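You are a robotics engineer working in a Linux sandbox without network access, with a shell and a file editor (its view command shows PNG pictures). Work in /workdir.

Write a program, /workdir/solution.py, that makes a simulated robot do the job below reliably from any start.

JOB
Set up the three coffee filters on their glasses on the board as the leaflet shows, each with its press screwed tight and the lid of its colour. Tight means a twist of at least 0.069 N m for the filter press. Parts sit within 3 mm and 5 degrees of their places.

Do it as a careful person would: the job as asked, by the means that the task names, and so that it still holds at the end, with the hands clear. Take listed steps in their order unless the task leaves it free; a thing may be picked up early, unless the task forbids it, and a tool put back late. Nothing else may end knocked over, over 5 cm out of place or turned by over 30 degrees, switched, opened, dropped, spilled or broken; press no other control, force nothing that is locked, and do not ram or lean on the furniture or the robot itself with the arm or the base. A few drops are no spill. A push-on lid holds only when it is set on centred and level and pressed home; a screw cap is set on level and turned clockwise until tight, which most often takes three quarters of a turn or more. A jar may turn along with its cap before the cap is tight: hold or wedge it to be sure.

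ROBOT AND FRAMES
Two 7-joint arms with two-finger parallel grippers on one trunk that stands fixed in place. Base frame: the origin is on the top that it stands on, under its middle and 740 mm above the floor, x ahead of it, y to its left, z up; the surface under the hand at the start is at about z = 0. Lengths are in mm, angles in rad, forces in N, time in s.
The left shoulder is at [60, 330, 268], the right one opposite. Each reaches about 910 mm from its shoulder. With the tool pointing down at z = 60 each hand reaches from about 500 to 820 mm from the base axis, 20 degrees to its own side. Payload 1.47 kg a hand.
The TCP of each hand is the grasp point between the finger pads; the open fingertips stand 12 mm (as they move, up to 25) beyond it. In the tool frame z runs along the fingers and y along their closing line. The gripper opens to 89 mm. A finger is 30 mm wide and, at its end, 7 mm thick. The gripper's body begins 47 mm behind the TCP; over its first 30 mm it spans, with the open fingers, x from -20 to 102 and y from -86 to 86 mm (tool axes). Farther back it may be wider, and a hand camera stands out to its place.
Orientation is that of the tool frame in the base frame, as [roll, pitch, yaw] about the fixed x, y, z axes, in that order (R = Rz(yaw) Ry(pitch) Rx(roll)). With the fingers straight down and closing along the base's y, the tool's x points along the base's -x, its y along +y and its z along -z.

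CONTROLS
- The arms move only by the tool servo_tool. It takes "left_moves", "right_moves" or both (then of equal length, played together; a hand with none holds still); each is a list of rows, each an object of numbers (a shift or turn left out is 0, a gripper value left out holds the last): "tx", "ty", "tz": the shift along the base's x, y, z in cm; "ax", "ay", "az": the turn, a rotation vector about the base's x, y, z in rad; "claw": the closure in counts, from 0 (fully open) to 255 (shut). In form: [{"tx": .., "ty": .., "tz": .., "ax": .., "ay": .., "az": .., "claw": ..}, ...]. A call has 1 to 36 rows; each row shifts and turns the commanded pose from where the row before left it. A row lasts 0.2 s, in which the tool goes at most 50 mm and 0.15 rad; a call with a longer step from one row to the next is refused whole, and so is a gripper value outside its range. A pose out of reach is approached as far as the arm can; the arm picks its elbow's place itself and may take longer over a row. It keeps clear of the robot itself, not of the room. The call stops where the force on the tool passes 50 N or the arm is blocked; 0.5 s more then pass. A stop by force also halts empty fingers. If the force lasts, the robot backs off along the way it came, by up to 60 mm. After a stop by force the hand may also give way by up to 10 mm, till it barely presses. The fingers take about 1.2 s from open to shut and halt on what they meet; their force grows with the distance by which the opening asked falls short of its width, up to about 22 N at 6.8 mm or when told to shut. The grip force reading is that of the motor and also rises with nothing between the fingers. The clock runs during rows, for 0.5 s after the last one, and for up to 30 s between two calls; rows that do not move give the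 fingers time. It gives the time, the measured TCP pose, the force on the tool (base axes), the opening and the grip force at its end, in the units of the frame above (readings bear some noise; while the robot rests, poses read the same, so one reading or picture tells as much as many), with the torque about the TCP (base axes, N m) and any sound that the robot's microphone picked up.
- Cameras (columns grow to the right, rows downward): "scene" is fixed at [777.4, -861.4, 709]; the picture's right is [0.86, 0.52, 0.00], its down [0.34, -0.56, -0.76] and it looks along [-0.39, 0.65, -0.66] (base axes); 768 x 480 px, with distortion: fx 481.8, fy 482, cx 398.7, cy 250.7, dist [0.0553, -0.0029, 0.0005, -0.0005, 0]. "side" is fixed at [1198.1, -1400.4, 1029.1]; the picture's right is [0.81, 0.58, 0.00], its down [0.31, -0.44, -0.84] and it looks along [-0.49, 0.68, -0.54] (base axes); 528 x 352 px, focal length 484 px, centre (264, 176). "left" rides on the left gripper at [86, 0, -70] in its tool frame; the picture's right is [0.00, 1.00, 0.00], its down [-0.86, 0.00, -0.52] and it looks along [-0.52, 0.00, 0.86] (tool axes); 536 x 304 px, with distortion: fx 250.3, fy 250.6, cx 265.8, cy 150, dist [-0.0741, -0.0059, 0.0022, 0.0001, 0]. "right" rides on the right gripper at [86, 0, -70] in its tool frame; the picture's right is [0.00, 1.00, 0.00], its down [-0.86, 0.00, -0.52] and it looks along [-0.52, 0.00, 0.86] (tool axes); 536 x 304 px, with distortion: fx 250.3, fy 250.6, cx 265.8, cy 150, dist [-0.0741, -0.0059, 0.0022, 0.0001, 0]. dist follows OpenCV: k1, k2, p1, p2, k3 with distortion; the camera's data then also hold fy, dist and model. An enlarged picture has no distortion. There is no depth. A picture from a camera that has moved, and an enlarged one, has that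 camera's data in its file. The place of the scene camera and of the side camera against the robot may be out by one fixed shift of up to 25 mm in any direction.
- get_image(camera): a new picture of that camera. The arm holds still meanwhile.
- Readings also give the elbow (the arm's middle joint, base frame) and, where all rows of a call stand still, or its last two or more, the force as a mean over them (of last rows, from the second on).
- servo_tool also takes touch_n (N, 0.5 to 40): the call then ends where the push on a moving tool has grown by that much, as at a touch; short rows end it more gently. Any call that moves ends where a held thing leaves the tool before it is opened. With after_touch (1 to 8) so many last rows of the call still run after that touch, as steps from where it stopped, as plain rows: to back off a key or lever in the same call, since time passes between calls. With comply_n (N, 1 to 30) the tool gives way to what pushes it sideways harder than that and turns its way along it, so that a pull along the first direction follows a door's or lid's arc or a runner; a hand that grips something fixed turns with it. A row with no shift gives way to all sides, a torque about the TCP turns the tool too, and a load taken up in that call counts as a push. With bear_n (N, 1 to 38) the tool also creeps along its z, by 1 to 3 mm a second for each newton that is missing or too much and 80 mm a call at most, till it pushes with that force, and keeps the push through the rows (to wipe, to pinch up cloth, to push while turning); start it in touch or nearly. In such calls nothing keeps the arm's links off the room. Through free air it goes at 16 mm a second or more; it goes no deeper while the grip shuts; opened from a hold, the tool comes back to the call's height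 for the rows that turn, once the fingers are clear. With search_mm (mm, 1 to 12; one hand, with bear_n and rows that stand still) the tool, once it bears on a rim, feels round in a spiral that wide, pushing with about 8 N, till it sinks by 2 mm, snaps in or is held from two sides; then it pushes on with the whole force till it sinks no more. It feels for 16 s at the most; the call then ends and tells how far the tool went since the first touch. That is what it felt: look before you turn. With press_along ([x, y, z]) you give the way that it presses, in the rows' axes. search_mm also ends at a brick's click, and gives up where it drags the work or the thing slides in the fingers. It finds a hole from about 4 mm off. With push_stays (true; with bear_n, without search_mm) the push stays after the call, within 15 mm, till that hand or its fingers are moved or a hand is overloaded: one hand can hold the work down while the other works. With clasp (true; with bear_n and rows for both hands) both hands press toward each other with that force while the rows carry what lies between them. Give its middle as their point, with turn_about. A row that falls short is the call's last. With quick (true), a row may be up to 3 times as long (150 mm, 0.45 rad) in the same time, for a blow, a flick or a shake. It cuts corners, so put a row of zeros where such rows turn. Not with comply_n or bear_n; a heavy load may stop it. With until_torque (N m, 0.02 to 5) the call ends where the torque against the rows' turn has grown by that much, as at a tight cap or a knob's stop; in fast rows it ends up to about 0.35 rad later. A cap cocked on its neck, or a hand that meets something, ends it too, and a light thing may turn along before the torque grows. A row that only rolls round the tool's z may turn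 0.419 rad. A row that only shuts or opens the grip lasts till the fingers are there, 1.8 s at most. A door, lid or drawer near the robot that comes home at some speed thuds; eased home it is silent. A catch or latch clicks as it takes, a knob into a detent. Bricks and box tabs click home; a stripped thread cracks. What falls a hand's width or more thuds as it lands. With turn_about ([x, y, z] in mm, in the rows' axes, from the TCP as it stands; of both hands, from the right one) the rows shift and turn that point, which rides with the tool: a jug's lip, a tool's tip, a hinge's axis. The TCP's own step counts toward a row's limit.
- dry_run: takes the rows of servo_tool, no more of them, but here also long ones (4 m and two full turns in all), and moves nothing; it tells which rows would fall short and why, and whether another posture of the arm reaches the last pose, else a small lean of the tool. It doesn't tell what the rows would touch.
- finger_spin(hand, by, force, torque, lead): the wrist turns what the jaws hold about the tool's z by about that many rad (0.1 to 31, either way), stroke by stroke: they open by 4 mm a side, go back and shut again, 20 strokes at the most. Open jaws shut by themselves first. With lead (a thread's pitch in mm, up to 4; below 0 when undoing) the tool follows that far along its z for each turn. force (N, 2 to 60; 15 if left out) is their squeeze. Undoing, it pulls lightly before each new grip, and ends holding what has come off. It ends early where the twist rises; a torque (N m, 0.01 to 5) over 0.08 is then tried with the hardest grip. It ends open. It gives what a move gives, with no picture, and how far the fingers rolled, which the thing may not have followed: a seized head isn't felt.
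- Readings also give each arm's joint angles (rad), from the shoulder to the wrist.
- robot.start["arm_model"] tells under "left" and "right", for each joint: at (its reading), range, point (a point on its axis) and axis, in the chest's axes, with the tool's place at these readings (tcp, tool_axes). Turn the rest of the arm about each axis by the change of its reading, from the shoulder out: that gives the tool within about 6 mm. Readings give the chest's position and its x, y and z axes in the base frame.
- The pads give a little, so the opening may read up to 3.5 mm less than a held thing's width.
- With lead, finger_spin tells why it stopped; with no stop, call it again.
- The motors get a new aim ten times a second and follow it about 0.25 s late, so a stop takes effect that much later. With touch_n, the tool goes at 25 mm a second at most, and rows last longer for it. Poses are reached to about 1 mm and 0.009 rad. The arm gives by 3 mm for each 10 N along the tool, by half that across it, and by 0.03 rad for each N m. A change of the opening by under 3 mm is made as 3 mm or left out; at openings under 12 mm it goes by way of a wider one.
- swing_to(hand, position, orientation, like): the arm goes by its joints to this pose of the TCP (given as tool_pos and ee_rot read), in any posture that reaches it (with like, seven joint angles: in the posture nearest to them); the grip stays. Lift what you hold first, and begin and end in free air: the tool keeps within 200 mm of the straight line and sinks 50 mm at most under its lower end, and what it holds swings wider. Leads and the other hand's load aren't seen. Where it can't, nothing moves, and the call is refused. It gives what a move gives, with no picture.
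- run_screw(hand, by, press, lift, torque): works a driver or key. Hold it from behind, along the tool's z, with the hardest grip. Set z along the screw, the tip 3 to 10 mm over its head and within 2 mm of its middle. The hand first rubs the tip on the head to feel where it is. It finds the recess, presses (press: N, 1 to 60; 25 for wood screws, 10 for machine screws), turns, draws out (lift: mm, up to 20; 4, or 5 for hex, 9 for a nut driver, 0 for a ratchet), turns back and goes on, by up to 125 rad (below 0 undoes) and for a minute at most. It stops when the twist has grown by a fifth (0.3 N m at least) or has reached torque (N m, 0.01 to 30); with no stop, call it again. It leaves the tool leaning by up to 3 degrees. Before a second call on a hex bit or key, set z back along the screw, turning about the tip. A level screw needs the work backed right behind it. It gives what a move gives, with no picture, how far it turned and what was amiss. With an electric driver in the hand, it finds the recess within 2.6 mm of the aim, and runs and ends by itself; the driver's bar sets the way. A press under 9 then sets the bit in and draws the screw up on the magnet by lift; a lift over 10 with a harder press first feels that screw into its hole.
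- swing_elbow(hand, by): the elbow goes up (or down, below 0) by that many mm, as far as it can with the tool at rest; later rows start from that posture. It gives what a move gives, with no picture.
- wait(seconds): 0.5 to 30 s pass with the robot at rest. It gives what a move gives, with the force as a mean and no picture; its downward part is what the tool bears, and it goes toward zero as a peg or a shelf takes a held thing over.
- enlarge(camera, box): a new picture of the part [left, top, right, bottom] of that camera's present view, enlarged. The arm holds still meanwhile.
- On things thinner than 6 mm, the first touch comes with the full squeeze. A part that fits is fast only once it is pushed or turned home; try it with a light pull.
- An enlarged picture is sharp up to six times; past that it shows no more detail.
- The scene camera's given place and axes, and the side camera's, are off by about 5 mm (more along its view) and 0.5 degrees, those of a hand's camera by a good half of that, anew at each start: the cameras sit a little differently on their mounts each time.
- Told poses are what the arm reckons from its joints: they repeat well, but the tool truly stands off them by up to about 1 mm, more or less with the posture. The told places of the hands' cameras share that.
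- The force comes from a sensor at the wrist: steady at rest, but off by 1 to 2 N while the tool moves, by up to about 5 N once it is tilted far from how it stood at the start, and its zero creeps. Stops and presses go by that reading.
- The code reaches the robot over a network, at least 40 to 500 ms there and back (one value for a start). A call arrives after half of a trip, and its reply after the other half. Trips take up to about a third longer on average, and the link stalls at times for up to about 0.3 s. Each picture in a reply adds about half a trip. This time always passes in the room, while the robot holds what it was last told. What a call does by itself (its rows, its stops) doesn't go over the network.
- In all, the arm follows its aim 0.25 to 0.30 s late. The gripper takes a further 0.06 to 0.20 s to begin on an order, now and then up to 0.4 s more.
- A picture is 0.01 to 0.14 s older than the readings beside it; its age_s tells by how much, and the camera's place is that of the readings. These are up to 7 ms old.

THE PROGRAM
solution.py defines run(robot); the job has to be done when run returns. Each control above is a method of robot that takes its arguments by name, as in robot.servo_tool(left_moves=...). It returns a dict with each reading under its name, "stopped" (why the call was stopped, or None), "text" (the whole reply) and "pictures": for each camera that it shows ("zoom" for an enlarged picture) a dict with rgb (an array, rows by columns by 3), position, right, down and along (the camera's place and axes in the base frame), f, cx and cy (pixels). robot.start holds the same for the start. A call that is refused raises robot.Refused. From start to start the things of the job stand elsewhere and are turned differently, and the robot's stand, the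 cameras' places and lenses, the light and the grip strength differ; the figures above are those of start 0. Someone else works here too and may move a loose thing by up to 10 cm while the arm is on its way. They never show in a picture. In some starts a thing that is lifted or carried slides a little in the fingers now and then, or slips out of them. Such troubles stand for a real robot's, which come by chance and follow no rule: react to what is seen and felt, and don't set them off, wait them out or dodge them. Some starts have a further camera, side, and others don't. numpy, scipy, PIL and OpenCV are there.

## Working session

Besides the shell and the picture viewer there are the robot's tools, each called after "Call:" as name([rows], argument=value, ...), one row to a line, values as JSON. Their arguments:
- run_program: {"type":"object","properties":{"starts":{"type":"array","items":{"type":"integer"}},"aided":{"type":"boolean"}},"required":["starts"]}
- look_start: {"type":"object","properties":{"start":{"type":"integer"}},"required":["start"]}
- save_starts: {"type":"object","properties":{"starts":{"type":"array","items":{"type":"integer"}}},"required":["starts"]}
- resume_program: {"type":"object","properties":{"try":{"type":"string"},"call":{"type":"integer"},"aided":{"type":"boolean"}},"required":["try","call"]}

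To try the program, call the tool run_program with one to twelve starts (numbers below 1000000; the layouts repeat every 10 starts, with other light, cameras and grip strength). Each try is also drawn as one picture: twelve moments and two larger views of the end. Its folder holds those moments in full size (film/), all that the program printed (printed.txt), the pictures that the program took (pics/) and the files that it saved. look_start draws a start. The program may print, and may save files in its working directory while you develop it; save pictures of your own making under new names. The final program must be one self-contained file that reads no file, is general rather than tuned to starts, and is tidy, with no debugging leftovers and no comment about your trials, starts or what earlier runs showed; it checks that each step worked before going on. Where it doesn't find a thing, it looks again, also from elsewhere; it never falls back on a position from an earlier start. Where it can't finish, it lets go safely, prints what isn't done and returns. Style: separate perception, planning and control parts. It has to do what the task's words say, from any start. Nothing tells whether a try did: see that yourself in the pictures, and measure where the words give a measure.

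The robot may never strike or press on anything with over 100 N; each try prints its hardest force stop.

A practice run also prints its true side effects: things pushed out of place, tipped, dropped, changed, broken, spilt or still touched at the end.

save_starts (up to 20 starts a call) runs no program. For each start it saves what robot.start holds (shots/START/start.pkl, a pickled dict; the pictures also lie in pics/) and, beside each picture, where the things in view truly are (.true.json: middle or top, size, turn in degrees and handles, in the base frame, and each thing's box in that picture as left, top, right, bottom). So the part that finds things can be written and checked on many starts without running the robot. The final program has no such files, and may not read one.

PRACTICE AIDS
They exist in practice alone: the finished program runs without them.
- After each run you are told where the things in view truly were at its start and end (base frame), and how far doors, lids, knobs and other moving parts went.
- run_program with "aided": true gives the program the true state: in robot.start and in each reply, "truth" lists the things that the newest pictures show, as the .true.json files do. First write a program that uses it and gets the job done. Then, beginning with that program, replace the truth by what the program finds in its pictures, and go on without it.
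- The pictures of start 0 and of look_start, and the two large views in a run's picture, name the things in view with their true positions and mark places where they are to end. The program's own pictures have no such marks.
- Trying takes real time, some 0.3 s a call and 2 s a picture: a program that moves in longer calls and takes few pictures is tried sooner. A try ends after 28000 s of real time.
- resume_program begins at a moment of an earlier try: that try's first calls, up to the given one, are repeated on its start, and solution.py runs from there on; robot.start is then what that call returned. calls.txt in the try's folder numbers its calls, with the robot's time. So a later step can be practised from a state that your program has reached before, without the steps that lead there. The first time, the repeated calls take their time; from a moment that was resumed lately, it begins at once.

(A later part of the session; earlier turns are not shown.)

```bash
cd /workdir && cat src/10_head.py src/20_shapes.py src/30_view.py
```

```text
"""Sets up three coffee filters on their glasses on the serving board.

The file has four parts: the shapes of the things, perception (pictures to places),
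planning (places to postures and routes) and control (postures to robot calls).
The job at the end ties them together. Lengths are in mm, angles in rad.
"""
import heapq
from collections import Counter
from contextlib import suppress
from dataclasses import dataclass, field, replace
from functools import cached_property, lru_cache, partial

import cv2
import numpy as np
from scipy import ndimage
from scipy.optimize import least_squares, linear_sum_assignment
from scipy.spatial.distance import cdist
from scipy.spatial.transform import Rotation

HANDS = ("left", "right")
UP = np.array([0.0, 0.0, 1.0])
FLAT = np.array([1.0, 1.0, 0.0])


def turn(rotvec):
    return Rotation.from_rotvec(rotvec).as_matrix()


def turn_between(start, end):
    """The rotation vector, in base axes, that takes one orientation to another."""
    return Rotation.from_matrix(end @ np.swapaxes(start, -1, -2)).as_rotvec()


def unit(v):
    v = np.asarray(v, float)
    return v / np.linalg.norm(v, axis=-1, keepdims=True)


def heading(yaw):
    return np.stack([np.cos(yaw), np.sin(yaw), np.zeros_like(yaw, dtype=float)], -1)


def wrap(angle):
    return (angle + np.pi) % (2 * np.pi) - np.pi


def frame_along(axis):
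    """Axes, as columns, whose third one is this one: the least turn that tips the vertical there."""
    return turn(np.arccos(np.clip(axis[2], -1, 1)) * heading(np.arctan2(axis[1], axis[0]) + np.pi / 2))


def leaning(lean, yaw):
    """The direction that leans so far from the vertical, toward yaw."""
    return np.sin(lean) * heading(yaw) + np.cos(lean) * UP


def tool_axes(yaw, tilt):
    """Fingers down, camera toward yaw; tilt leans the fingertips toward the camera's side."""
    yaw, tilt = np.broadcast_arrays(np.asarray(yaw, float), np.asarray(tilt, float))
    ahead, c, s = heading(yaw), np.cos(tilt)[..., None], np.sin(tilt)[..., None]
    return np.stack([c * ahead + s * UP, np.cross(ahead, UP), s * ahead - c * UP], -1)


# ======================================================================================
# The things of the job
# ======================================================================================

@dataclass(frozen=True)
class Shape:
    """A round thing. Pairs are (radius, height over its foot)."""
    name: str
    outline: tuple              # its outer side, from the foot up
    rims: tuple                 # the circles that show as edges
    hull: tuple                 # upright cylinders that cover it
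    seat: float = 0.0           # the height of its foot once it is in place
    width: float = 0.0          # between the pads
    lowest_grip: float = 0.0    # how far down the pads may reach
    grip_depth: float = 0.0     # from the fingertips back to where its axis crosses the pads
    waists: tuple = ()          # heights at which the pads can take it when it has fallen
    leans: tuple = ()           # the leans of its axis at which it comes to rest after a fall
    safe_lean: float = 0.0      # let go at this lean, it still rocks back onto its foot
    bore: tuple = (0, 0)        # the hollow that is open at its top

    @property
    def height(self):
        return self.outline[-1][1]

    @property
    def radius(self):
        return max(r for r, _ in self.outline)

    def radius_at(self, z):
        radii, heights = np.array(self.outline, float).T
        return np.interp(z, heights + 1e-3 * np.arange(len(radii)), radii, 0, 0)

    def middle_height(self, axis):
        """How far its middle is above its lowest point."""
        return max(r * np.hypot(*axis[:2]) + (self.height / 2 - z) * axis[2] for r, z in self.outline)

    def resting_axes(self, count):
        """The ways it can rest on a level top, with so many headings for lying."""
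        yaws = np.arange(count) * 2 * np.pi / count
        return [UP] + [leaning(lean, yaw) for lean in self.leans for yaw in (yaws if lean < np.pi else [0.0])]


RING = Shape("ring", ((29, 0), (29, 8)), ((29, 0), (29, 8), (25, 8)), ((29, 8),), 20)
GLASS = Shape("glass", ((22, 0), (27, 75)), ((22, 0), (19.5, 10), (27, 75), (24.5, 75)), ((27, 75),),
              20, 53, 43, 14, (45,), (1.5, np.pi), 0.25)
CUP = Shape("cup", ((20.5, 0), (22, 1.5), (22, 6), (30, 6), (30, 9), (24.2, 9), (24.2, 54)),
            ((30, 6), (30, 9), (24.2, 9), (24.2, 54), (21.5, 54)), ((30, 9), (24.5, 54)),
            89, 48, 24, 14, (35, 7.5), (1.69, np.pi), 0.42, (21.5, 8))
PRESS = Shape("press", ((20, 0), (20, 3), (5.2, 3), (5.2, 17), (4, 17), (4, 35), (9.5, 35), (9.5, 46)),
              ((20, 0), (20, 3), (9.5, 35), (9.5, 46)), ((20, 3), (9.5, 46)),
              114, 19, 35, 5, (40, 1.5), (1.8, np.pi), 0.45)
LID = Shape("lid", ((18, 0), (20.2, 2), (20.2, 6), (26, 6), (26, 8), (23.3, 9), (22.9, 15), (21.2, 20),
                    (17.3, 25), (8, 28.5), (8, 41)),
            ((26, 6), (26, 8), (23.3, 9), (8, 28.5), (8, 40)), ((26, 28), (8, 41)),
            137, 16, 31, 5, (7, 35), (2.14,), 0.55)
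STEPS = (GLASS, CUP, PRESS, LID)
COLOURS = ("red", "gold", "blue")

BOARD_HALF = np.array([150.0, 50.0])
RING_SPACING = 95.0
LEAFLET_WIDTH, LEAFLET_SLANT, LEAFLET_LEAN, LEAFLET_DEPTH = 420.0, 297.0, 0.483, 193.0


@dataclass(eq=False)
class Thing:
    shape: Shape
    colour: str
    foot: np.ndarray
    axis: np.ndarray = field(default_factory=lambda: UP)

    @classmethod
    def about(cls, shape, colour, middle, axis):
        return cls(shape, colour, middle - shape.height / 2 * axis, axis)

    def at(self, height):
        return self.foot + np.multiply.outer(height, self.axis)

    @property
    def lean(self):
        return np.arccos(np.clip(self.axis[2], -1, 1))

    @property
    def bearing(self):
        """The way it leans."""
        return np.arctan2(self.axis[1], self.axis[0])

    @property
    def standing(self):
        return self.lean < 0.1

    @property
    def level(self):
        """The height of its lowest point."""
        return self.middle[2] - self.shape.middle_height(self.axis)

    @property
    def kind(self):
        return self.shape, self.colour

    @property
    def middle(self):
        return self.at(self.shape.height / 2)

    @property
    def top(self):
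        return self.at(self.shape.height)

    def __str__(self):
        return f"{self.colour} {self.shape.name}" if self.colour in COLOURS else self.shape.name


@dataclass
class Leaflet:
    """foot is the middle of its lower edge, yaw the way that its lines run."""
    foot: np.ndarray
    yaw: float

    @property
    def back(self):
        return heading(self.yaw + np.pi / 2)

    @property
    def normal(self):
        return np.sin(LEAFLET_LEAN) * UP - np.cos(LEAFLET_LEAN) * self.back

    def at(self, right, up):
        slant = np.sin(LEAFLET_LEAN) * self.back + np.cos(LEAFLET_LEAN) * UP
        return self.foot + np.multiply.outer(right, heading(self.yaw)) + np.multiply.outer(up, slant)


# ======================================================================================
# Perception: pictures and their colours
# ======================================================================================

class View:
    """A picture with the camera that took it.

    mount_error is the shift and turn, in the camera's axes, by which its told place is wrong;
    all views of one camera share it, so that a calibration mends the earlier ones too.
    """
    COARSE = 6

    def __init__(self, picture, mount_error=np.zeros(6)):
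        self.rgb = np.ascontiguousarray(picture["rgb"][..., :3])
        self.told_position = np.array(picture["position"], float)
        self.told_axes = Rotation.from_matrix([picture["right"], picture["down"], picture["along"]]).as_matrix()
        self.mount_error = mount_error
        self.focal = np.array([picture["f"], picture.get("fy", picture["f"])], float)
        self.centre = np.array([picture["cx"], picture["cy"]], float)
        self.lens = np.array(picture.get("dist", np.zeros(5)), float)
        self.size = np.array(self.rgb.shape[1::-1])
        self.depth = np.full(self.size[::-1] // self.COARSE + 2, 1e4, np.float32)
        self.edge_fields = {}

    @property
    def position(self):
        return self.told_position + self.mount_error[:3] @ self.told_axes

    @property
    def axes(self):
        """right, down and along, as rows."""
        return turn(self.mount_error[3:]) @ self.told_axes

    def project(self, points):
        return self.pixels((points - self.position) @ self.axes.T)

    def pixels(self, local):
        """Where points given in the camera's own axes show."""
        depth = np.maximum(local[..., 2], 1e-3)
        x, y = local[..., 0] / depth, local[..., 1] / depth
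        r2 = np.minimum(x * x + y * y, 2.5)
        k1, k2, p1, p2, k3 = self.lens
        gain = 1 + r2 * (k1 + r2 * (k2 + r2 * k3))
        bent = np.stack([x * gain + 2 * p1 * x * y + p2 * (r2 + 2 * x * x),
                         y * gain + 2 * p2 * x * y + p1 * (r2 + 2 * y * y)], -1)
        return np.clip(bent * self.focal + self.centre, -1e4, 1e4)

    def shows(self, pixels, border=0):
        return np.all((pixels >= border) & (pixels <= self.size - 1 - border), -1)

    def pixels_per_mm(self, points):
        return self.focal[0] / np.maximum((points - self.position) @ self.axes[2], 20.0)

    def shade(self, bodies):
        """Notes how far each ray gets before one of these bodies blocks the view."""
        pixels = np.indices(self.depth.shape)[::-1].reshape(2, -1).T * float(self.COARSE)
        flat = cv2.undistortPoints(((pixels - self.centre) / self.focal)[:, None], np.eye(3), self.lens)[:, 0]
        rays = unit(np.column_stack([flat, np.ones(len(flat))])) @ self.axes
        depth, reach, going = self.depth.reshape(-1), np.full(len(rays), 30.0), np.arange(len(rays))
        while len(going):
            free = distance_to(bodies, self.position + reach[going, None] * rays[going]) - 0.012 * reach[going]
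            depth[going[free < 0]] = reach[going[free < 0]]
            reach[going] += np.maximum(free, 2 + 0.02 * reach[going])
            going = going[reach[going] < np.minimum(depth[going], 1500)]

    def sees(self, points, pixels=None):
        pixels = self.project(points) if pixels is None else pixels
        depth = sample(self.depth, pixels / self.COARSE, cv2.INTER_NEAREST)
        return self.shows(pixels) & (np.sum((points - self.position) ** 2, -1) < depth ** 2)

    def read(self, paint, points):
        """How much these points look like a kind of surface; NaN where they are not in sight."""
        pixels = self.project(points)
        return np.where(self.sees(points, pixels), sample(self.paint[paint], pixels), np.nan)

    @cached_property
    def light(self):
        return np.log(cv2.GaussianBlur(self.rgb.astype(np.float32), (0, 0), 0.6) + 10)

    def edge_field(self, blur):
        """Per pixel, a vector at twice the angle of the edge there, of length near 1 on a clear edge."""
        if blur not in self.edge_fields:
            smooth = cv2.GaussianBlur(self.light, (0, 0), blur)
            gx, gy = (cv2.Sobel(smooth, cv2.CV_32F, *order, scale=blur / 8) for order in ((1, 0), (0, 1)))
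            doubled = np.stack([(gy * gy - gx * gx).sum(-1), -2 * (gx * gy).sum(-1)], -1)
            strength = np.sqrt(np.linalg.norm(doubled, axis=-1)) + 1e-6
            nearby = ndimage.maximum_filter(strength, int(4 * blur) | 1)
            self.edge_fields[blur] = (doubled / (strength * (nearby + 0.02))[..., None]).astype(np.float32)
        return self.edge_fields[blur]

    @cached_property
    def paint(self):
        """For each kind of surface, how much each pixel looks like it (0 to 1).

        Tints are taken against the green of the table, which cancels the camera's colour cast.
        """
        level = self.light[..., 1]
        warm, cool = self.light[..., 0] - level, self.light[..., 2] - level
        green = (warm < -0.15) & (warm > -0.6) & (cool < -0.04) & (cool > -0.45) & (level > 4)
        table = [np.median(c[green]) for c in (warm, cool, level)] if green.mean() > 0.04 else [-0.27, -0.17, 4.95]
        warm, cool, level = warm - table[0], cool - table[1], level - table[2]
        pale = 0.85 * warm + 0.53 * cool
        tinted = ramp(np.abs(0.53 * warm - 0.85 * cool), 0.12, 0.2)
        return {
            "table": (1 - ramp(pale, 0.07, 0.13)) * (1 - tinted) * ramp(pale, -0.6, -0.5) * ramp(level, -1.3, -1.0),
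            "pale": ramp(pale, -0.15, 0.35) * (1 - ramp(pale, 0.55, 0.65)) * (1 - tinted) * ramp(level, -0.9, -0.6),
            "paper": ramp(pale, 0.15, 0.22) * (1 - ramp(warm, 0.5, 0.6)) * ramp(level, -0.5, -0.2),
            "red": ramp(warm, 0.85, 1.1) * ramp(cool, -1.1, -0.9),
            "gold": ramp(-cool, 0.6, 0.9) * ramp(warm, 0.1, 0.25) * (1 - ramp(warm, 0.8, 0.95)),
            "blue": ramp(cool, 0.35, 0.5) * (1 - ramp(warm, -0.1, 0.1)),
            "wood": ramp(warm, 0.4, 0.5) * (1 - ramp(warm, 1.0, 1.15)) * (1 - ramp(cool, 0.1, 0.2))
            * (1 - ramp(level, -0.1, 0.1))}


def ramp(value, low, high):
    return np.clip((value - low) / (high - low), 0, 1).astype(np.float32)


def sample(image, pixels, method=cv2.INTER_LINEAR):
    flat = pixels.reshape(-1, 2).astype(np.float32)
    padded = np.resize(flat, (len(flat) // 1000 + 1, 1000, 2))
    values = cv2.remap(image, padded, None, method, borderValue=(np.nan,) * 4)
    return values.reshape(-1, *image.shape[2:])[:len(flat)].reshape(pixels.shape[:-1] + image.shape[2:])


def ground_grid(step, reach=1100):
    x, y = np.meshgrid(np.arange(-reach / 2, reach, step), np.arange(-reach, reach, step), indexing="ij")
    return np.stack([x, y, np.zeros_like(x)], -1).astype(float)


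def table_outline(views):
    """The corners of the convex patch of table that these views show."""
    ground = ground_grid(10)
    seen = np.any([view.read("table", ground) > 0.5 for view in views], 0)
    seen = ndimage.binary_opening(seen, np.ones((5, 5)))
    if not seen.any():
        return np.zeros((0, 3))
    patches = ndimage.label(ndimage.binary_dilation(seen, iterations=12))[0]
    points = ground[seen & (patches == np.argmax(np.bincount(patches[seen])))]
    return points[cv2.convexHull(points[:, :2].astype(np.float32), returnPoints=False).ravel()]
```

```bash
cd /workdir && cat src/34_find.py src/37_fit.py
```

```text
# ======================================================================================
# Perception: finding the leaflet, the board and the parts by their colours
# ======================================================================================

def seen_mean(values):
    """The mean over the last axis of the values in sight, and which share of them is."""
    seen = np.isfinite(values)
    return np.where(seen, values, 0).sum(-1) / np.maximum(seen.sum(-1), 1), seen.mean(-1)


def lattice(*axes):
    return np.stack(np.meshgrid(*axes, indexing="ij"), -1).reshape(-1, len(axes)).astype(float)


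def climb(score, start, steps, rounds):
    """Follows a score uphill on ever finer lattices: the best arguments and their score."""
    offsets = lattice(*[(0, -1, 1)] * len(start)) * steps
    for _ in range(rounds):
        for _ in range(6):
            scores = score(start + offsets)
            start = start + offsets[np.argmax(scores)]
            if np.argmax(scores) == 0:
                break
        offsets = offsets / 2
    return start, scores.max()


def placed(poses, points):
    """Points given in a thing's own axes, for each (x, y, yaw) of that thing."""
    x, y, yaw = poses.T[..., None]
    c, s = np.cos(yaw), np.sin(yaw)
    return np.stack([x + c * points[:, 0] - s * points[:, 1], y + s * points[:, 0] + c * points[:, 1],
                     points[:, 2] + 0 * x], -1)


class Pattern:
    """A rigid thing on the table, as two sets of points that must each show their paint."""

    def __init__(self, first, second, anchor):
        self.patches, self.anchor = (first, second), np.array([anchor], float)

    def score(self, views, poses, stride=1):
        total, weight = 0, 0.3
        for view in views:
            (a, a_seen), (b, b_seen) = (seen_mean(view.read(paint, placed(poses, points[::stride])))
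                                        for paint, points in self.patches)
            total, weight = total + a * b * a_seen * b_seen, weight + a_seen * b_seen
        return total / weight

    def find(self, views):
        """The best (x, y, yaw) and its score. The anchor is a point with the first paint."""
        ground = ground_grid(12).reshape(-1, 3)
        votes, _ = seen_mean(np.stack([view.read(self.patches[0][0], ground + self.anchor * UP) for view in views], -1))
        spots = ground[np.argsort(-votes)[:min(2500, max(1, np.sum(votes > 0.3)))]]
        poses = lattice(np.zeros(1), np.zeros(1), np.arange(48) * np.pi / 24)
        poses[:, :2] = -placed(poses, self.anchor)[:, 0, :2]
        poses = (spots[:, None] + poses).reshape(-1, 3)
        poses = poses[np.argsort(-self.score(views, poses, 7))[:3000]]
        return self.refine(views, poses[np.argmax(self.score(views, poses))])

    def refine(self, views, pose):
        return climb(lambda poses: self.score(views, poses), pose, np.array([8, 8, 0.05]), 4)


def leaflet_pattern():
    """The three dark boards printed on the leaflet, and the blank paper about them."""
    dark = np.vstack([lattice(np.linspace(60, 189, 10), (51, 89)), lattice((61, 103, 146, 188), (62, 78)),
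                      np.linspace((-186, 202), (-120, 183), 8), np.linspace((-80, 58), (20, 27), 8)])
    blank = np.vstack([lattice(np.linspace(62, 190, 7), (25, 39, 101, 115)), lattice((48, 204), (52, 70, 88)),
                       np.linspace((-176, 220), (-116, 204), 5), np.linspace((-192, 184), (-132, 163), 5),
                       np.linspace((-88, 42), (-10, 15), 5), lattice((70, 130, 190), (288,))])
    flat = Leaflet(np.zeros(3), 0.0)
    return Pattern(("wood", flat.at(*dark.T)), ("paper", flat.at(*blank.T)), flat.at(103, 70))


def board_pattern():
    """The board's top and the table about it."""
    inside = np.vstack([lattice(np.linspace(-145, 145, 13), (-45, 45), (20,)),
                        lattice((-145, -135, -45, 45, 135, 145), (-22, 0, 22), (20,))])
    outside = np.vstack([lattice(np.linspace(-145, 145, 13), (-62, 62), (10,)),
                         lattice((-163, 163), np.linspace(-45, 45, 9), (10,))])
    return Pattern(("wood", inside), ("table", outside), (45, 0, 20))


LEAFLET_PATTERN, BOARD_PATTERN = leaflet_pattern(), board_pattern()
PANEL = np.array([[81.0, 70.0], [124.5, 70.0], [168.0, 70.0]])


def read_colours(view, leaflet):
    """The colours of the three filters in the leaflet's view from above, left to right; or None."""
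    spots = PANEL[:, None] + 8 * heading(np.arange(12) * np.pi / 6)[:, :2]
    points = leaflet.at(spots[..., 0], spots[..., 1])
    shares = np.array([np.nan_to_num(view.read(colour, points)).mean(-1) for colour in COLOURS])
    rows, columns = linear_sum_assignment(-shares.T)
    return [COLOURS[i] for i in columns] if shares[columns, rows].min() > 0.25 else None


@lru_cache(None)
def silhouettes(shape):
    """Offsets from the middle that lie inside and just outside the outline, for every 10 degrees of view."""
    inside, outside = [], []
    for angle in np.radians(np.arange(0, 181, 10)):
        mask = np.zeros((161, 161), np.uint8)
        for z in np.arange(0.25, shape.height, 0.5):
            radius = shape.radius_at(z)
            cv2.ellipse(mask, (80, round(80 + (z - shape.height / 2) * np.sin(angle))),
                        (round(radius), round(radius * abs(np.cos(angle)))), 0, 0, 360, 1, -1)
        beyond = ndimage.distance_transform_edt(mask == 0) - ndimage.distance_transform_edt(mask)
        for points, chosen in ((inside, beyond < -2.5), (outside, (beyond > 4) & (beyond < 9))):
            offsets = np.argwhere(chosen)[:, ::-1] - 80.0
            points.append(offsets[(np.arange(40) * 0.618034 % 1 * len(offsets)).astype(int)])
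    return np.array(inside), np.array(outside)


def likeness(view, shape, colour, middles, axis=UP):
    """How well a part at each of these places explains the picture (up to 1), and how well it is seen."""
    rays = unit(view.position - middles)
    across = unit(np.cross(axis, rays) + 1e-6)
    plane = np.stack([across, np.cross(rays, across)], -2)
    which = np.round(np.degrees(np.arccos(np.clip(np.sum(rays * axis, -1), -1, 1))) / 10).astype(int)
    inside, outside = (view.read(colour, middles[:, None] + offsets[which] @ plane) for offsets in silhouettes(shape))
    behind = np.sort(outside, -1)[np.arange(len(outside)), np.isfinite(outside).sum(-1) // 2, None]
    (covered, seen), (spilled, seen_about) = (seen_mean(ramp(v - behind, 0.04, 0.16)) for v in (inside, outside))
    return covered - spilled, ramp(seen, 0.5, 0.9) * ramp(seen_about, 0.3, 0.7)


KINDS = [(GLASS, "pale"), (PRESS, "pale")] + [(shape, colour) for shape in (CUP, LID) for colour in COLOURS]


class Chart:
    """Gathers from views, for each spot of the table, the evidence that a part stands there."""
    STEP = 4

    def __init__(self, table, level, fallen=()):
        """level gives the height of the top at points of the table; fallen holds the kinds that may be lying."""
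        self.fallen = fallen
        low, high = table.min(0), table.max(0)
        x, y = np.meshgrid(*(np.arange(low[i], high[i], self.STEP) for i in (0, 1)), indexing="ij")
        self.ground = np.stack([x, y, 0 * x], -1)
        self.ground[..., 2] = level(self.ground)
        self.on_table = within(table, self.ground, 15)
        self.evidence = {kind: np.zeros(x.shape) for kind in KINDS}
        self.looks = {kind: np.zeros(x.shape) for kind in KINDS}

    def add(self, view):
        for shape, colour in KINDS:
            middles = self.ground + shape.height / 2 * UP
            core = view.read(colour, middles)
            seen = ndimage.uniform_filter(np.isfinite(core).astype(float), 9)
            sharp = ramp(view.pixels_per_mm(middles) * unit(view.position - middles)[..., 2], 0.15, 0.4)
            weight, score = ramp(seen, 0.7, 1) * sharp, np.zeros(core.shape)
            darkest = ndimage.minimum_filter(ndimage.uniform_filter(np.nan_to_num(core, nan=1), 3), 25)
            likely = (ndimage.uniform_filter(np.nan_to_num(core), 7) - darkest > 0.09) & self.on_table & (weight > 0)
            if likely.any():
                axes = shape.resting_axes(12) if (shape, colour) in self.fallen else [UP]
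                spots = self.ground[likely]
                scores, shares = np.stack([likeness(view, shape, colour, spots + shape.middle_height(axis) * UP, axis)
                                           for axis in axes], 1)
                score[likely] = np.max(scores * (shares >= 0.8 * shares[0]), 0)
                weight[likely] *= shares[0]
            self.evidence[shape, colour] += weight * np.maximum(score, 0)
            self.looks[shape, colour] += weight

    def looks_at(self, points):
        """How many good looks these points of the table have had."""
        cells = (points - self.ground[0, 0])[..., 1::-1] / self.STEP
        return np.nan_to_num(sample(np.minimum.reduce(list(self.looks.values())), cells))

    def parts(self, least=0.3):
        """The parts that the evidence points to, the surest first, each with its score and its count of looks."""
        found = []
        for kind in KINDS:
            score = self.evidence[kind] / (self.looks[kind] + 0.25)
            peaks = (score > least) & (score == ndimage.maximum_filter(score, 9))
            found += [(Thing(*kind, self.ground[i]), score[i], self.looks[kind][i]) for i in zip(*np.nonzero(peaks))]
        kept = []
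        for entry in sorted(found, key=lambda entry: -entry[1] - 0.2 * (entry[0].shape is GLASS and entry[1] > 0.5)):
            if not any(overlap(entry[0], thing) for thing, _, _ in kept):
                kept.append(entry)
        return kept


def overlap(one, another):
    return np.linalg.norm((one.middle - another.middle)[:2]) < 0.8 * (one.shape.radius + another.shape.radius)


def explains(part, sign):
    """Whether a part accounts for a sign on the chart."""
    return part.colour == sign.colour and np.linalg.norm((part.middle - sign.middle)[:2]) < (16 if part.standing else 20)


def within(corners, points, margin):
    """Which points lie at least so far inside a convex outline."""
    outward = heading(np.arange(72) * np.pi / 36)
    return np.all(points @ outward.T < (corners @ outward.T).max(0) - margin, -1)


# ======================================================================================
# Perception: measuring a thing by its edges
# ======================================================================================

def hides(thing, eye, points):
    """Which of these points lie behind a thing, as seen from this eye. An upright glass is seen through."""
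    shape, frame = thing.shape, frame_along(thing.axis)
    if shape is GLASS and thing.lean < 0.8:
        return np.zeros(len(points), bool)
    way = ((points - thing.foot) @ frame)[:, None] + np.arange(1.5, 90)[:, None] * (unit(eye - points) @ frame)[:, None]
    radius, z = np.hypot(way[..., 0], way[..., 1]), way[..., 2]
    return np.any((radius < shape.radius_at(z) - 0.4) & ((radius >= shape.bore[0]) | (z < shape.bore[1])), 1)


def edges(view, thing, others=()):
    """Points on those rims and sides of a thing that neither it nor the others hide, with their directions."""
    shape, frame = thing.shape, frame_along(thing.axis)
    eye = (view.position - thing.foot) @ frame
    points, directions = [], []
    for radius, z in shape.rims:
        angles = np.linspace(0, 2 * np.pi, int(2.5 * radius), endpoint=False)
        points.append(radius * heading(angles) + z * UP)
        directions.append(heading(angles + np.pi / 2))
    for (low_radius, low), (high_radius, high) in zip(shape.outline, shape.outline[1:]):
        if high - low < 3:
            continue
        z, slope = np.arange(low + 1, high, 2.5), (high_radius - low_radius) / (high - low)
        radius = low_radius + slope * (z - low)
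        cosine = (radius + slope * (eye[2] - z)) / (np.hypot(*eye[:2]) + 1e-6)
        z, radius, cosine = (x[np.abs(cosine) < 1] for x in (z, radius, cosine))
        for sign in (-1, 1):
            outward = heading(np.arctan2(eye[1], eye[0]) + sign * np.arccos(cosine))
            points.append(radius[:, None] * outward + z[:, None] * UP)
            directions.append(slope * outward + UP)
    points, directions = thing.foot + np.vstack(points) @ frame.T, np.vstack(directions) @ frame.T
    hidden = np.any([hides(body, view.position, points) for body in {thing, *others}], 0)
    return np.stack([points, directions])[:, ~hidden]


def traces(view, points, directions):
    """The pixels of these edges, and what the edge field should hold there."""
    pixels = view.project(points)
    x, y = unit(view.project(points + 0.1 * directions) - pixels).T
    return pixels, np.column_stack([x * x - y * y, 2 * x * y])


def support(view, pixels, expected, blur):
    """How clearly the picture shows each of these edges (-1 to 1); blur is in pixels."""
    return np.sum(np.nan_to_num(sample(view.edge_field(round(max(0.8, blur), 1)), pixels)) * expected, -1)


def edge_score(view, thing, moves, pivot, blur):
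    """A function that rates amounts of small moves of a thing by how well its edges then lie on the picture's."""
    points, directions = edges(view, thing)
    seen = view.sees(points)
    if seen.sum() < min(0.3 * len(seen), 30):
        return None
    points, blur = points[seen], blur * view.pixels_per_mm(thing.middle)
    pixels, expected = traces(view, points, directions[seen])
    motion = np.array([view.project(points + move[:3] + np.cross(move[3:], points - pivot)) - pixels for move in moves])
    return lambda amounts: support(view, pixels + np.tensordot(amounts, motion, 1), expected, blur).mean(-1)


def evidence(views, part, known):
    """How many more edge points of a picture are accounted for with this part than by the known things alone.

    Edges that it should show but that are missing count against it, as do those that it should hide.
    """
    def worth(view, lines):
        if not lines.size:
            return 0.0
        (pixels, expected), scale = traces(view, *lines), view.pixels_per_mm(part.middle)
        crowding = np.exp(-cdist(pixels, pixels, "sqeuclidean") / (2 * scale ** 2)).sum(1)
        return np.sum((support(view, pixels, expected, 0.5 * scale) - 0.3) / crowding)

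    gains = []
    for view in views:
        own = edges(view, part, known)
        rest = np.hstack([own[:, :0], *(edges(view, thing, known) for thing in known)])
        rest = rest[:, view.shows(view.project(rest[0]))] if known else rest
        both = np.hstack([own[:, view.sees(own[0])], rest[:, ~hides(part, view.position, rest[0])]])
        gains.append(worth(view, both) - worth(view, rest))
    return np.mean(gains)


def fit(views, thing, shifts, tilts=(), pivot=None, grain=1.0):
    """Moves a thing till its edges lie on the pictures': the moved thing and the match (0 to 1).

    shifts holds (direction, range in mm) and tilts (axis through the pivot, range in rad);
    the search goes in steps of about grain mm.
    """
    pivot = thing.middle if pivot is None else pivot
    moves = grain * np.array([[*d, 0, 0, 0] for d, _ in shifts] + [[0, 0, 0, *(0.025 * a)] for a, _ in tilts])
    ranges = np.array([r for _, r in shifts] + [r / 0.025 for _, r in tilts]) / grain + 1e-6
    match = 0.0
    for blur, coarse in ((0.7, True), (0.35, False), (0.35, False)):
        scores = [score for view in views if (score := edge_score(view, thing, moves, pivot, blur * grain))]
        if not scores:
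            return thing, 0.0

        def mean_score(amounts):
            return np.mean([score(amounts) for score in scores], 0)

        start = np.zeros(len(moves))
        if coarse:
            trials = lattice(*(np.arange(-int(r), int(r) + 1) for r in ranges))
            start = trials[np.argmax(mean_score(trials))]
        amounts, match = climb(mean_score, start, 0.5, 1 if coarse else 4)
        shift, rotation = amounts @ moves[:, :3], turn(amounts @ moves[:, 3:])
        thing = replace(thing, foot=pivot + shift + rotation @ (thing.foot - pivot), axis=rotation @ thing.axis)
    return thing, match


GOOD_MATCH, LEAST_EVIDENCE, AMPLE_EVIDENCE = 0.25, 9, 18


def slide_fit(views, thing, reach):
    """A fit in which the thing only slides and turns on what it rests on."""
    turning = [(UP, 0.15)] if np.hypot(*thing.axis[:2]) > 0.1 else []
    return fit(views, thing, [((1, 0, 0), reach), ((0, 1, 0), reach)], turning)


def free_fit(views, thing, grains=(1.0,)):
    """A fit in which the thing may also rise and tip."""
    match = 0.0
    for grain in grains:
        tipping = [(axis, 0.075 * grain) for axis in frame_along(thing.axis).T[:2]]
        thing, match = fit(views, thing, [(axis, 2 * grain) for axis in np.eye(3)], tipping, grain=grain)
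    return thing, match


def measure(view, thing, reach):
    """A thing found again within so many mm at its known height, or None."""
    found, match = slide_fit([view], thing, reach)
    return found if match > GOOD_MATCH else None


def sits(views, thing, known):
    """Whether a thing stands upright just where it should among the known ones."""
    upright, _ = fit(views, thing, [(axis, 3) for axis in np.eye(3)])
    leant, _ = free_fit(views, thing, (1.5, 1.0))
    weight = evidence(views, upright, known)
    return (weight > 0 and np.all(np.abs(upright.foot - thing.foot) < 3.5)
            and (leant.lean < 0.06 or evidence(views, leant, known) < weight + LEAST_EVIDENCE))


def identify(views, kinds, near, known, level=None):
    """A part of one of these kinds, other than the known things, whose middle is near this point; or None.

    Given the level of a top, the ways to rest on that are tried before all other poses.
    """
    def seen_likeness(shape, colour, middles, axis):
        scores, shares = np.stack([likeness(view, shape, colour, middles, axis) for view in views], 1)
        return (scores * shares).sum(0) / (shares.sum(0) + 0.25)

    def best_fit(poses, fitting):
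        guesses = []
        for shape, colour, axis, middles in poses:
            scores = seen_likeness(shape, colour, middles, axis) * (middles[:, 2] > shape.middle_height(axis) - 4)
            guesses.append((scores.max(), Thing.about(shape, colour, middles[scores.argmax()], axis)))
        fits = [fitting(guess)[0] for score, guess in sorted(guesses, key=lambda g: -g[0])[:20] if score > 0.3]
        fits = [found for found in fits if found.level > -5 and not any(coincide(found, thing) for thing in known)]
        return max(((found, evidence(views, found, known)) for found in fits), key=lambda f: f[1], default=(None, 0.0))

    part, weight = None, 0.0
    if level is not None:
        about = near * FLAT + lattice(*[np.arange(-20, 21, 4)] * 2, (level,))
        part, weight = best_fit([(shape, colour, axis, about + shape.middle_height(axis) * UP) for shape, colour in kinds
                                 for axis in shape.resting_axes(24)], lambda guess: slide_fit(views, guess, 4))
    if weight < AMPLE_EVIDENCE:
        about = near + lattice(*[np.arange(-24, 25, 6)] * 3)
        axes = [leaning(np.arccos(1 - i / 45), 2.4 * i) for i in range(91)]
        leant, its_weight = best_fit([(shape, colour, axis, about) for shape, colour in kinds for axis in axes],
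                                     lambda guess: free_fit(views, guess, (2.5, 1.0)))
        if its_weight > max(weight, 0) + LEAST_EVIDENCE:
            return leant
    return part if weight > LEAST_EVIDENCE / 2 else None


def coincide(one, another):
    return one.shape is another.shape and np.linalg.norm(one.middle - another.middle) < 0.6 * one.shape.radius + 8


def calibrate(views, rings):
    """Sets the mount error that these views share so that all agree on the row of rings; returns the rings.

    The priors are the stated errors of a hand's camera. Returns None if too few rings are seen.
    """
    def feet(x, y, yaw):
        return np.array([x, y, RING.seat]) + RING_SPACING * np.outer((-1, 0, 1), heading(yaw))

    def misses(unknowns):
        error[:] = unknowns[:6] * prior
        tops = feet(*unknowns[6:]) + RING.height * UP
        off = [(view.project(tops[i]) - pixel) / view.pixels_per_mm(tops[i]) for view, i, pixel in sightings]
        return np.concatenate([*off, 0.25 * unknowns[:6]])

    error, prior = views[0].mount_error, np.array([3.0, 3.0, 5.0, 0.005, 0.005, 0.005])
    for reach in (12, 3):
        sightings = [(view, i, view.project(found.top)) for view in views for i, ring in enumerate(rings)
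                     if (found := measure(view, ring, reach))]
        if len(sightings) < 8 or len({i for _, i, _ in sightings}) < len(rings):
            return None
        start = [*error / prior, *rings[1].foot[:2], np.arctan2(*(rings[2].foot - rings[0].foot)[1::-1])]
        solution = least_squares(misses, start, loss="soft_l1", f_scale=0.7).x
        error[:] = solution[:6] * prior
        rings = [replace(ring, foot=foot) for ring, foot in zip(rings, feet(*solution[6:]))]
    return rings
```

```bash
cd /workdir && cat src/40_kin.py
```

```text
# ======================================================================================
# Planning: kinematics, obstacles, routes
# ======================================================================================

FULL_GAP = 88.9
BASE_RADIUS, BASE_TOP = 64.0, 335.0
JOINT_WEIGHTS = np.array([1.5, 1.5, 1, 1, 0.7, 0.7, 0.6])
CAMERA_IN_TOOL = np.array([86.2, 0.0, -69.5])
CAMERA_AXES = np.array([[0.0, 1.0, 0.0], [-0.856, 0.0, -0.517], [-0.517, 0.0, 0.856]])


def tool_pose_of(view):
    """Where the tool was when its camera took this view."""
    axes = view.told_axes.T @ CAMERA_AXES
    return view.told_position - axes @ CAMERA_IN_TOOL, axes


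def fingertip_reach(gap):
    """How far the fingertips stand beyond the TCP at this opening."""
    return np.sqrt(55.0 ** 2 - (gap / 2 - 9.0) ** 2) - 29.9


def hand_spheres(gap):
    """Spheres (x, y, z, radius) that cover the hand, in the tool frame."""
    tip, half = fingertip_reach(gap), gap / 2
    spheres = [(0, 0, -175, 46), (86, 0, -70, 22), (66, 0, -98, 15), (46, 0, -124, 15), (-42, 0, -104, 26)]
    for side in (-1, 1):
        for x in (-11, 0, 11):
            spheres += [(x, side * (half + 3.5), tip - 5, 5), (x, side * (half + 4), tip - 15, 6),
                        (x, side * (half + 6), tip - 27, 7)]
        spheres += [(0, side * (half + 12), tip - 42, 15), (0, side * (half + 26), tip - 60, 16),
                    (0, side * (half / 2 + 31), tip / 2 - 76, 16), (0, side * 18, -68, 22),
                    (0, side * 26, -100, 40), (0, side * 16, -132, 42)]
    return np.array(spheres, float)


def hand_height(gap, position, axes):
    """How far the hand is above the table; all but the fingers count as thicker."""
    spheres = hand_spheres(gap)
    radii = spheres[:, 3] + 6 * (spheres[:, 2] < -60)
    return (position[..., 2:] + axes[..., 2, :] @ spheres[:, :3].T - radii).min(-1)


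class Arm:
    """Batched kinematics of one arm, from the model that the robot gives."""

    def __init__(self, model, chest):
        self.lower, self.upper = np.array(model["range"], float).T
        self.points = np.array(model["point"], float) + chest
        self.axes = unit(model["axis"])
        self.tcp = np.array(model["tcp"], float) + chest
        self.tool = Rotation.from_matrix(np.array(model["tool_axes"], float).T).as_matrix()
        self.points, self.axes, self.tcp, self.tool = (
            x[0] for x in self._chain(-np.array([model["at"]], float)))
        self.shoulder = self.points[0]
        self.sense = np.sign(self.axes[0, 2])

    def _chain(self, q):
        rot, shift = np.broadcast_to(np.eye(3), (len(q), 3, 3)), np.zeros((len(q), 3))
        points, axes = [], []
        for point, axis, angle in zip(self.points, self.axes, q.T):
            points.append(rot @ point + shift)
            axes.append(rot @ axis)
            cross = np.cross(np.eye(3), axis)
            rot = rot @ (np.eye(3) + np.sin(angle)[:, None, None] * cross
                         + (1 - np.cos(angle))[:, None, None] * (cross @ cross))
            shift = points[-1] - rot @ point
        return np.stack(points, 1), np.stack(axes, 1), rot @ self.tcp + shift, rot @ self.tool

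    def pose(self, q):
        _, _, position, axes = self._chain(np.atleast_2d(q))
        return (position, axes) if np.ndim(q) == 2 else (position[0], axes[0])

    def jacobian(self, q):
        """Tool speed by joint speed, in metres and rad, with the tool's pose."""
        points, axes, position, tool = self._chain(q)
        columns = np.concatenate([np.cross(axes, position[:, None] - points) / 1000, axes], 2)
        return columns.transpose(0, 2, 1), position, tool

    def follow(self, q, position, axes, steps=4, weights=np.ones(7)):
        """The least joint motion to these poses, as the servo makes it, and whether it gets there."""
        for _ in range(steps):
            jac, at, tool = self.jacobian(q)
            miss = np.concatenate([(position - at) / 1000, turn_between(tool, axes)], 1)
            weighted = (jac * weights).transpose(0, 2, 1)
            damping = (1e-6 + 0.02 * np.sum(miss ** 2, 1))[:, None, None] * np.eye(6)
            step = (weighted @ np.linalg.solve(jac @ weighted + damping, miss[..., None]))[..., 0]
            q = q + step / np.maximum(1, np.abs(step).max(1, keepdims=True) / 0.4)
        at, tool = self.pose(q)
        there = (np.linalg.norm(position - at, axis=1) < 1) & (np.linalg.norm(turn_between(tool, axes), axis=1) < 0.01)
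        return q, there

    def solve(self, position, axes, swivel=0.0):
        """Elbow-up postures for these poses; swivel is the upper arm's twist."""
        position, axes = np.atleast_2d(position), np.reshape(axes, (-1, 3, 3))
        flange = position - 247 * axes[:, :, 2] - self.shoulder
        bearing = np.arctan2(flange[:, 1], flange[:, 0])
        ahead = heading(bearing)
        lean = np.arctan2(np.sum(axes[:, :, 2] * ahead, 1), -axes[:, 2, 2])
        out = np.hypot(flange[:, 0], flange[:, 1]) - 76 * np.cos(lean)
        up = flange[:, 2] - 76 * np.sin(lean)
        upper, fore = 297.7, 351.2
        span = np.clip(np.hypot(out, up), 140, 645)
        bend = np.arccos((span ** 2 - upper ** 2 - fore ** 2) / (2 * upper * fore))
        q = np.zeros((len(position), 7))
        q[:, 2] = swivel
        q[:, 0] = self.sense * bearing - 0.8 * q[:, 2]
        q[:, 1] = np.arctan2(out, up) - np.arctan2(fore * np.sin(bend), upper + fore * np.cos(bend)) - 0.177
        q[:, 3] = bend + 0.4
        q[:, 5] = np.pi - lean - q[:, 1] - q[:, 3]
        side = np.cross(ahead, UP)
        q[:, 6] = self.sense * np.arctan2(np.sum(axes[:, :, 1] * ahead, 1), np.sum(axes[:, :, 1] * side, 1)) * -1
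        q, _ = self.follow(q, position, axes, 8, np.array([1, 1, 0.01, 1, 1, 1, 1]))
        q, there = self.follow(q, position, axes, 6)
        q[:, 6] = wrap(q[:, 6])
        return q, there & self.within_limits(q)

    def raised(self, first, last):
        """Postures with the hand high and pointing down, for these angles of the first and last joint."""
        reach, height = np.array([[270, 400], [270, 480], [350, 330], [350, 460], [470, 400]], float).T
        position = self.shoulder * FLAT + np.column_stack([reach, 0 * reach, height])
        plain, found = self.solve(position, tool_axes(0 * reach, 0))
        q = np.repeat(plain[found][None], len(first), 0)
        q[..., 0], q[..., 6] = first[:, None], np.reshape(last, (-1, 1))
        return q.reshape(-1, 7)

    def within_limits(self, q):
        inside = np.all((q > self.lower + 0.1) & (q < self.upper - 0.1), -1)
        return inside & (q[..., 3] > 0.62)

    def agility(self, q):
        """The smallest singular value of the Jacobian: near zero the servo cannot follow."""
        return np.linalg.svd(self.jacobian(q)[0], compute_uv=False)[:, -1]

    def spheres(self, q, tool_spheres):
        """Centres and radii of the links' spheres, and those of the hand's."""
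        points, _, position, axes = self._chain(q)
        shoulder, upper, elbow, wrist, flange = (points[:, i] for i in (1, 2, 3, 5, 6))
        links = [(shoulder + (upper - shoulder) * 0.3, 80), (shoulder + (upper - shoulder) * 0.65, 65),
                 (elbow, 85), (elbow + (wrist - elbow) * 0.25, 90), (elbow + (wrist - elbow) * 0.5, 70),
                 (elbow + (wrist - elbow) * 0.75, 70), (wrist, 75), (flange - 85 * axes[:, :, 2], 58),
                 (flange - 35 * axes[:, :, 2], 50)]
        hand = position[:, None] + tool_spheres[:, :3] @ axes.transpose(0, 2, 1)
        return ((np.stack([c for c, _ in links], 1), np.array([r for _, r in links], float)),
                (hand, tool_spheres[:, 3]))

    def bulk(self, q):
        """Centres and radii of a few spheres that cover the whole arm."""
        links, hand = self.spheres(q, np.array([[15.0, 0, -25, 95], [15, 0, -95, 100]]))
        return np.concatenate([links[0], hand[0]], 1), np.concatenate([links[1], hand[1]])


def _outside(*excess):
    """Signed distance to a body, given how far a point is beyond each of its pairs of faces."""
    return np.sqrt(sum(np.maximum(e, 0) ** 2 for e in excess)) + np.minimum(np.maximum.reduce(excess), 0)


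def upright_cylinder(centre, radius, top):
    return lambda p: _outside(np.hypot(p[..., 0] - centre[0], p[..., 1] - centre[1]) - radius, p[..., 2] - top)


def box(centre, yaw, half):
    axes = turn(UP * yaw)
    return lambda p: _outside(*np.moveaxis(np.abs((p - centre) @ axes) - half, -1, 0))


def capsule(start, end, radius):
    start, along = np.array(start, float), np.array(end, float) - start

    def distance(p):
        share = np.clip((p - start) @ along / (along @ along + 1e-9), 0, 1)
        return np.linalg.norm(p - start - share[..., None] * along, axis=-1) - radius
    return distance


def half_space(point, normal):
    return lambda p: (p - point) @ normal


def intersection(*bodies):
    return lambda p: np.maximum.reduce([body(p) for body in bodies])


def widened(body, margin):
    return lambda p: body(p) - margin


def balls(centres, radii):
    def distance(p):
        squared = np.sum(p ** 2, -1)[..., None] - 2 * p @ centres.T + np.sum(centres ** 2, -1)
        return (np.sqrt(np.maximum(squared, 0)) - radii).min(-1)
    return distance


def distance_to(bodies, points):
    return np.minimum.reduce([body(points) for body in bodies])


MAST = [upright_cylinder((0, 0), 51, 44), upright_cylinder((0, 0), 40, 90),
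        box(np.array([-26.0, 0, 91]), 0.0, np.array([96, 28, 13])),
        capsule((-3, 0, 100), (-165, 0, 710), 22), capsule((-165, 0, 750), (-130, 0, 860), 70)]


class Space:
    """What one arm, with what its hand holds, has to keep clear of."""

    def __init__(self, arm, bodies, gap=FULL_GAP, load=None):
        self.arm, self.bodies = arm, bodies
        self.tool = hand_spheres(gap) if load is None else np.vstack([hand_spheres(gap), load])
        self.own_base = upright_cylinder(arm.shoulder, BASE_RADIUS + 14, BASE_TOP)

    def clearance(self, q):
        """The least distance of the hand to anything; the links count as 10 mm thicker."""
        (links, link_radii), (hand, hand_radii) = self.arm.spheres(q, self.tool)
        centres, radii = np.concatenate([links, hand], 1), np.concatenate([link_radii + 10, hand_radii])
        nearest = (distance_to(self.bodies, centres[:, 1:]) - radii[1:]).min(1)
        own = (self.own_base(centres[:, 6:]) - radii[6:]).min(1)
        folded = np.linalg.norm(centres[:, 6:, None] - links[:, None, :2], axis=-1) - radii[6:, None] - 55
        return np.minimum.reduce([nearest, own, folded.min((1, 2))])

    def hand_clearance(self, position, axes):
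        centres = position[:, None] + self.tool[:, :3] @ axes.transpose(0, 2, 1)
        return (distance_to(self.bodies, centres) - self.tool[:, 3]).min(1)

    def slide(self, q, shift, spacing=15.0):
        """Moves the tool in a straight line as the servo would: end postures and least clearance."""
        position, axes = self.arm.pose(q)
        count = int(np.ceil(np.linalg.norm(shift, axis=-1).max() / spacing))
        least = self.clearance(q)
        for share in np.arange(1, count + 1) / max(count, 1):
            q, there = self.arm.follow(q, position + share * shift, axes, 2)
            least = np.where(there & self.arm.within_limits(q), np.minimum(least, self.clearance(q)), -99.0)
        return q, least

    def route(self, start, goal):
        """Postures that lead from start to goal on straight joint paths, or None."""
        ends = np.array([start, goal])
        return self._over_stones(ends, self._test(ends, 25.0)) or self._through_trees(ends, self._test(ends, 14.0))

    def _test(self, ends, margin):
        """Tells which postures keep this margin; near the ends, which may be tight, less will do."""
        end_room = np.minimum(self.clearance(ends) - 2, margin)
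        end_places = self.arm.pose(ends)[0]

        def free(q):
            away = np.linalg.norm(self.arm.pose(q)[0][:, None] - end_places, axis=-1)
            return self.clearance(q) >= np.minimum((end_room + 0.15 * away).min(1), margin)
        return free

    def _passable(self, start, goal, free):
        """The robot swings only where the tool keeps near the straight line."""
        path = np.linspace(start, goal, int(np.abs(goal - start).max() / 0.03) + 3)
        places = self.arm.pose(path)[0]
        chord = capsule(places[0], places[-1], 0)(places).max()
        sag = min(places[0, 2], places[-1, 2]) - places[:, 2].min()
        return chord < 170 and sag < 35 and free(path).all()

    def _over_stones(self, ends, free):
        """The shortest way through a few plain postures."""
        if self._passable(*ends, free):
            return [ends[1]]
        stones = self._stepping_stones(*ends)
        nodes = np.vstack([ends, stones[free(stones)]])
        cost = cdist(nodes * JOINT_WEIGHTS, nodes * JOINT_WEIGHTS) + 0.4
        queue, done = [(0.0, 0.0, [0])], set()
        for _ in range(1500):
            if not queue:
                break
            _, spent, path = heapq.heappop(queue)
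            if path[-1] in done or (len(path) > 1 and not self._passable(nodes[path[-2]], nodes[path[-1]], free)):
                continue
            if path[-1] == 1:
                return list(nodes[path[1:]])
            done.add(path[-1])
            for i in set(range(len(nodes))) - done:
                so_far = spent + cost[path[-1], i]
                heapq.heappush(queue, (so_far + (cost[i, 1] if i != 1 else 0), so_far, path + [i]))
        return None

    def _through_trees(self, ends, free):
        """For tight corners: random trees grow from both ends till they meet."""
        random = np.random.default_rng(0)
        low, high = ends.min(0) - 0.9, ends.max(0) + 0.9
        nodes, parents, tree = ends, np.array([-1, -1]), np.array([0, 1])
        for turn_number in range(400):
            own, others = np.nonzero(tree == turn_number % 2)[0], np.nonzero(tree != turn_number % 2)[0]
            aims = random.choice(others[-40:], 12)
            targets = np.vstack([nodes[aims], random.uniform(low, high, (24, 7))])
            nearest = own[cdist(targets * JOINT_WEIGHTS, nodes[own] * JOINT_WEIGHTS).argmin(1)]
            steps = targets - nodes[nearest]
            lengths = np.abs(steps).max(1, keepdims=True)
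            paths = nodes[nearest, None] + np.linspace(0.1, 1, 10)[:, None] * (steps / np.maximum(lengths / 0.35, 1))[:, None]
            able = free(paths.reshape(-1, 7)).reshape(-1, 10) & self.arm.within_limits(paths)
            reached = np.cumprod(able, 1).sum(1)
            for i in np.nonzero((reached[:12] == 10) & (lengths[:12, 0] <= 0.35))[0]:
                branches = [[nearest[i]], [aims[i]]]
                for branch in branches:
                    while parents[branch[-1]] >= 0:
                        branch.append(parents[branch[-1]])
                first, second = sorted(branches, key=lambda branch: branch[-1])
                return self._shortened(nodes[first[::-1] + second], free)
            grown = np.nonzero(reached > 2)[0]
            nodes = np.vstack([nodes, paths[grown, reached[grown] - 1]])
            parents, tree = np.append(parents, nearest[grown]), np.append(tree, tree[nearest[grown]])
        return None

    def _shortened(self, path, free):
        way, here = [], 0
        while here < len(path) - 1:
            here = next((i for i in range(len(path) - 1, here, -1) if self._passable(path[here], path[i], free)), here + 1)
            way.append(path[here])
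        return way

    def _stepping_stones(self, start, goal):
        """Postures over and beside the way from start to goal."""
        between = np.linspace(start, goal, 5)
        position, axes = self.arm.pose(between)
        outward = unit((position - self.arm.shoulder) * FLAT)
        stones = [between[1:-1], self.arm.raised(between[:, 0], between[:, 6])]
        for lift in (0, 50, 110, 190, 290):
            for out in (0, -90, 90):
                q, there = self.arm.follow(between, position + lift * UP + out * outward, axes, 12)
                if lift or out:
                    stones.append(q[there & self.arm.within_limits(q)])
        return np.vstack(stones)
```

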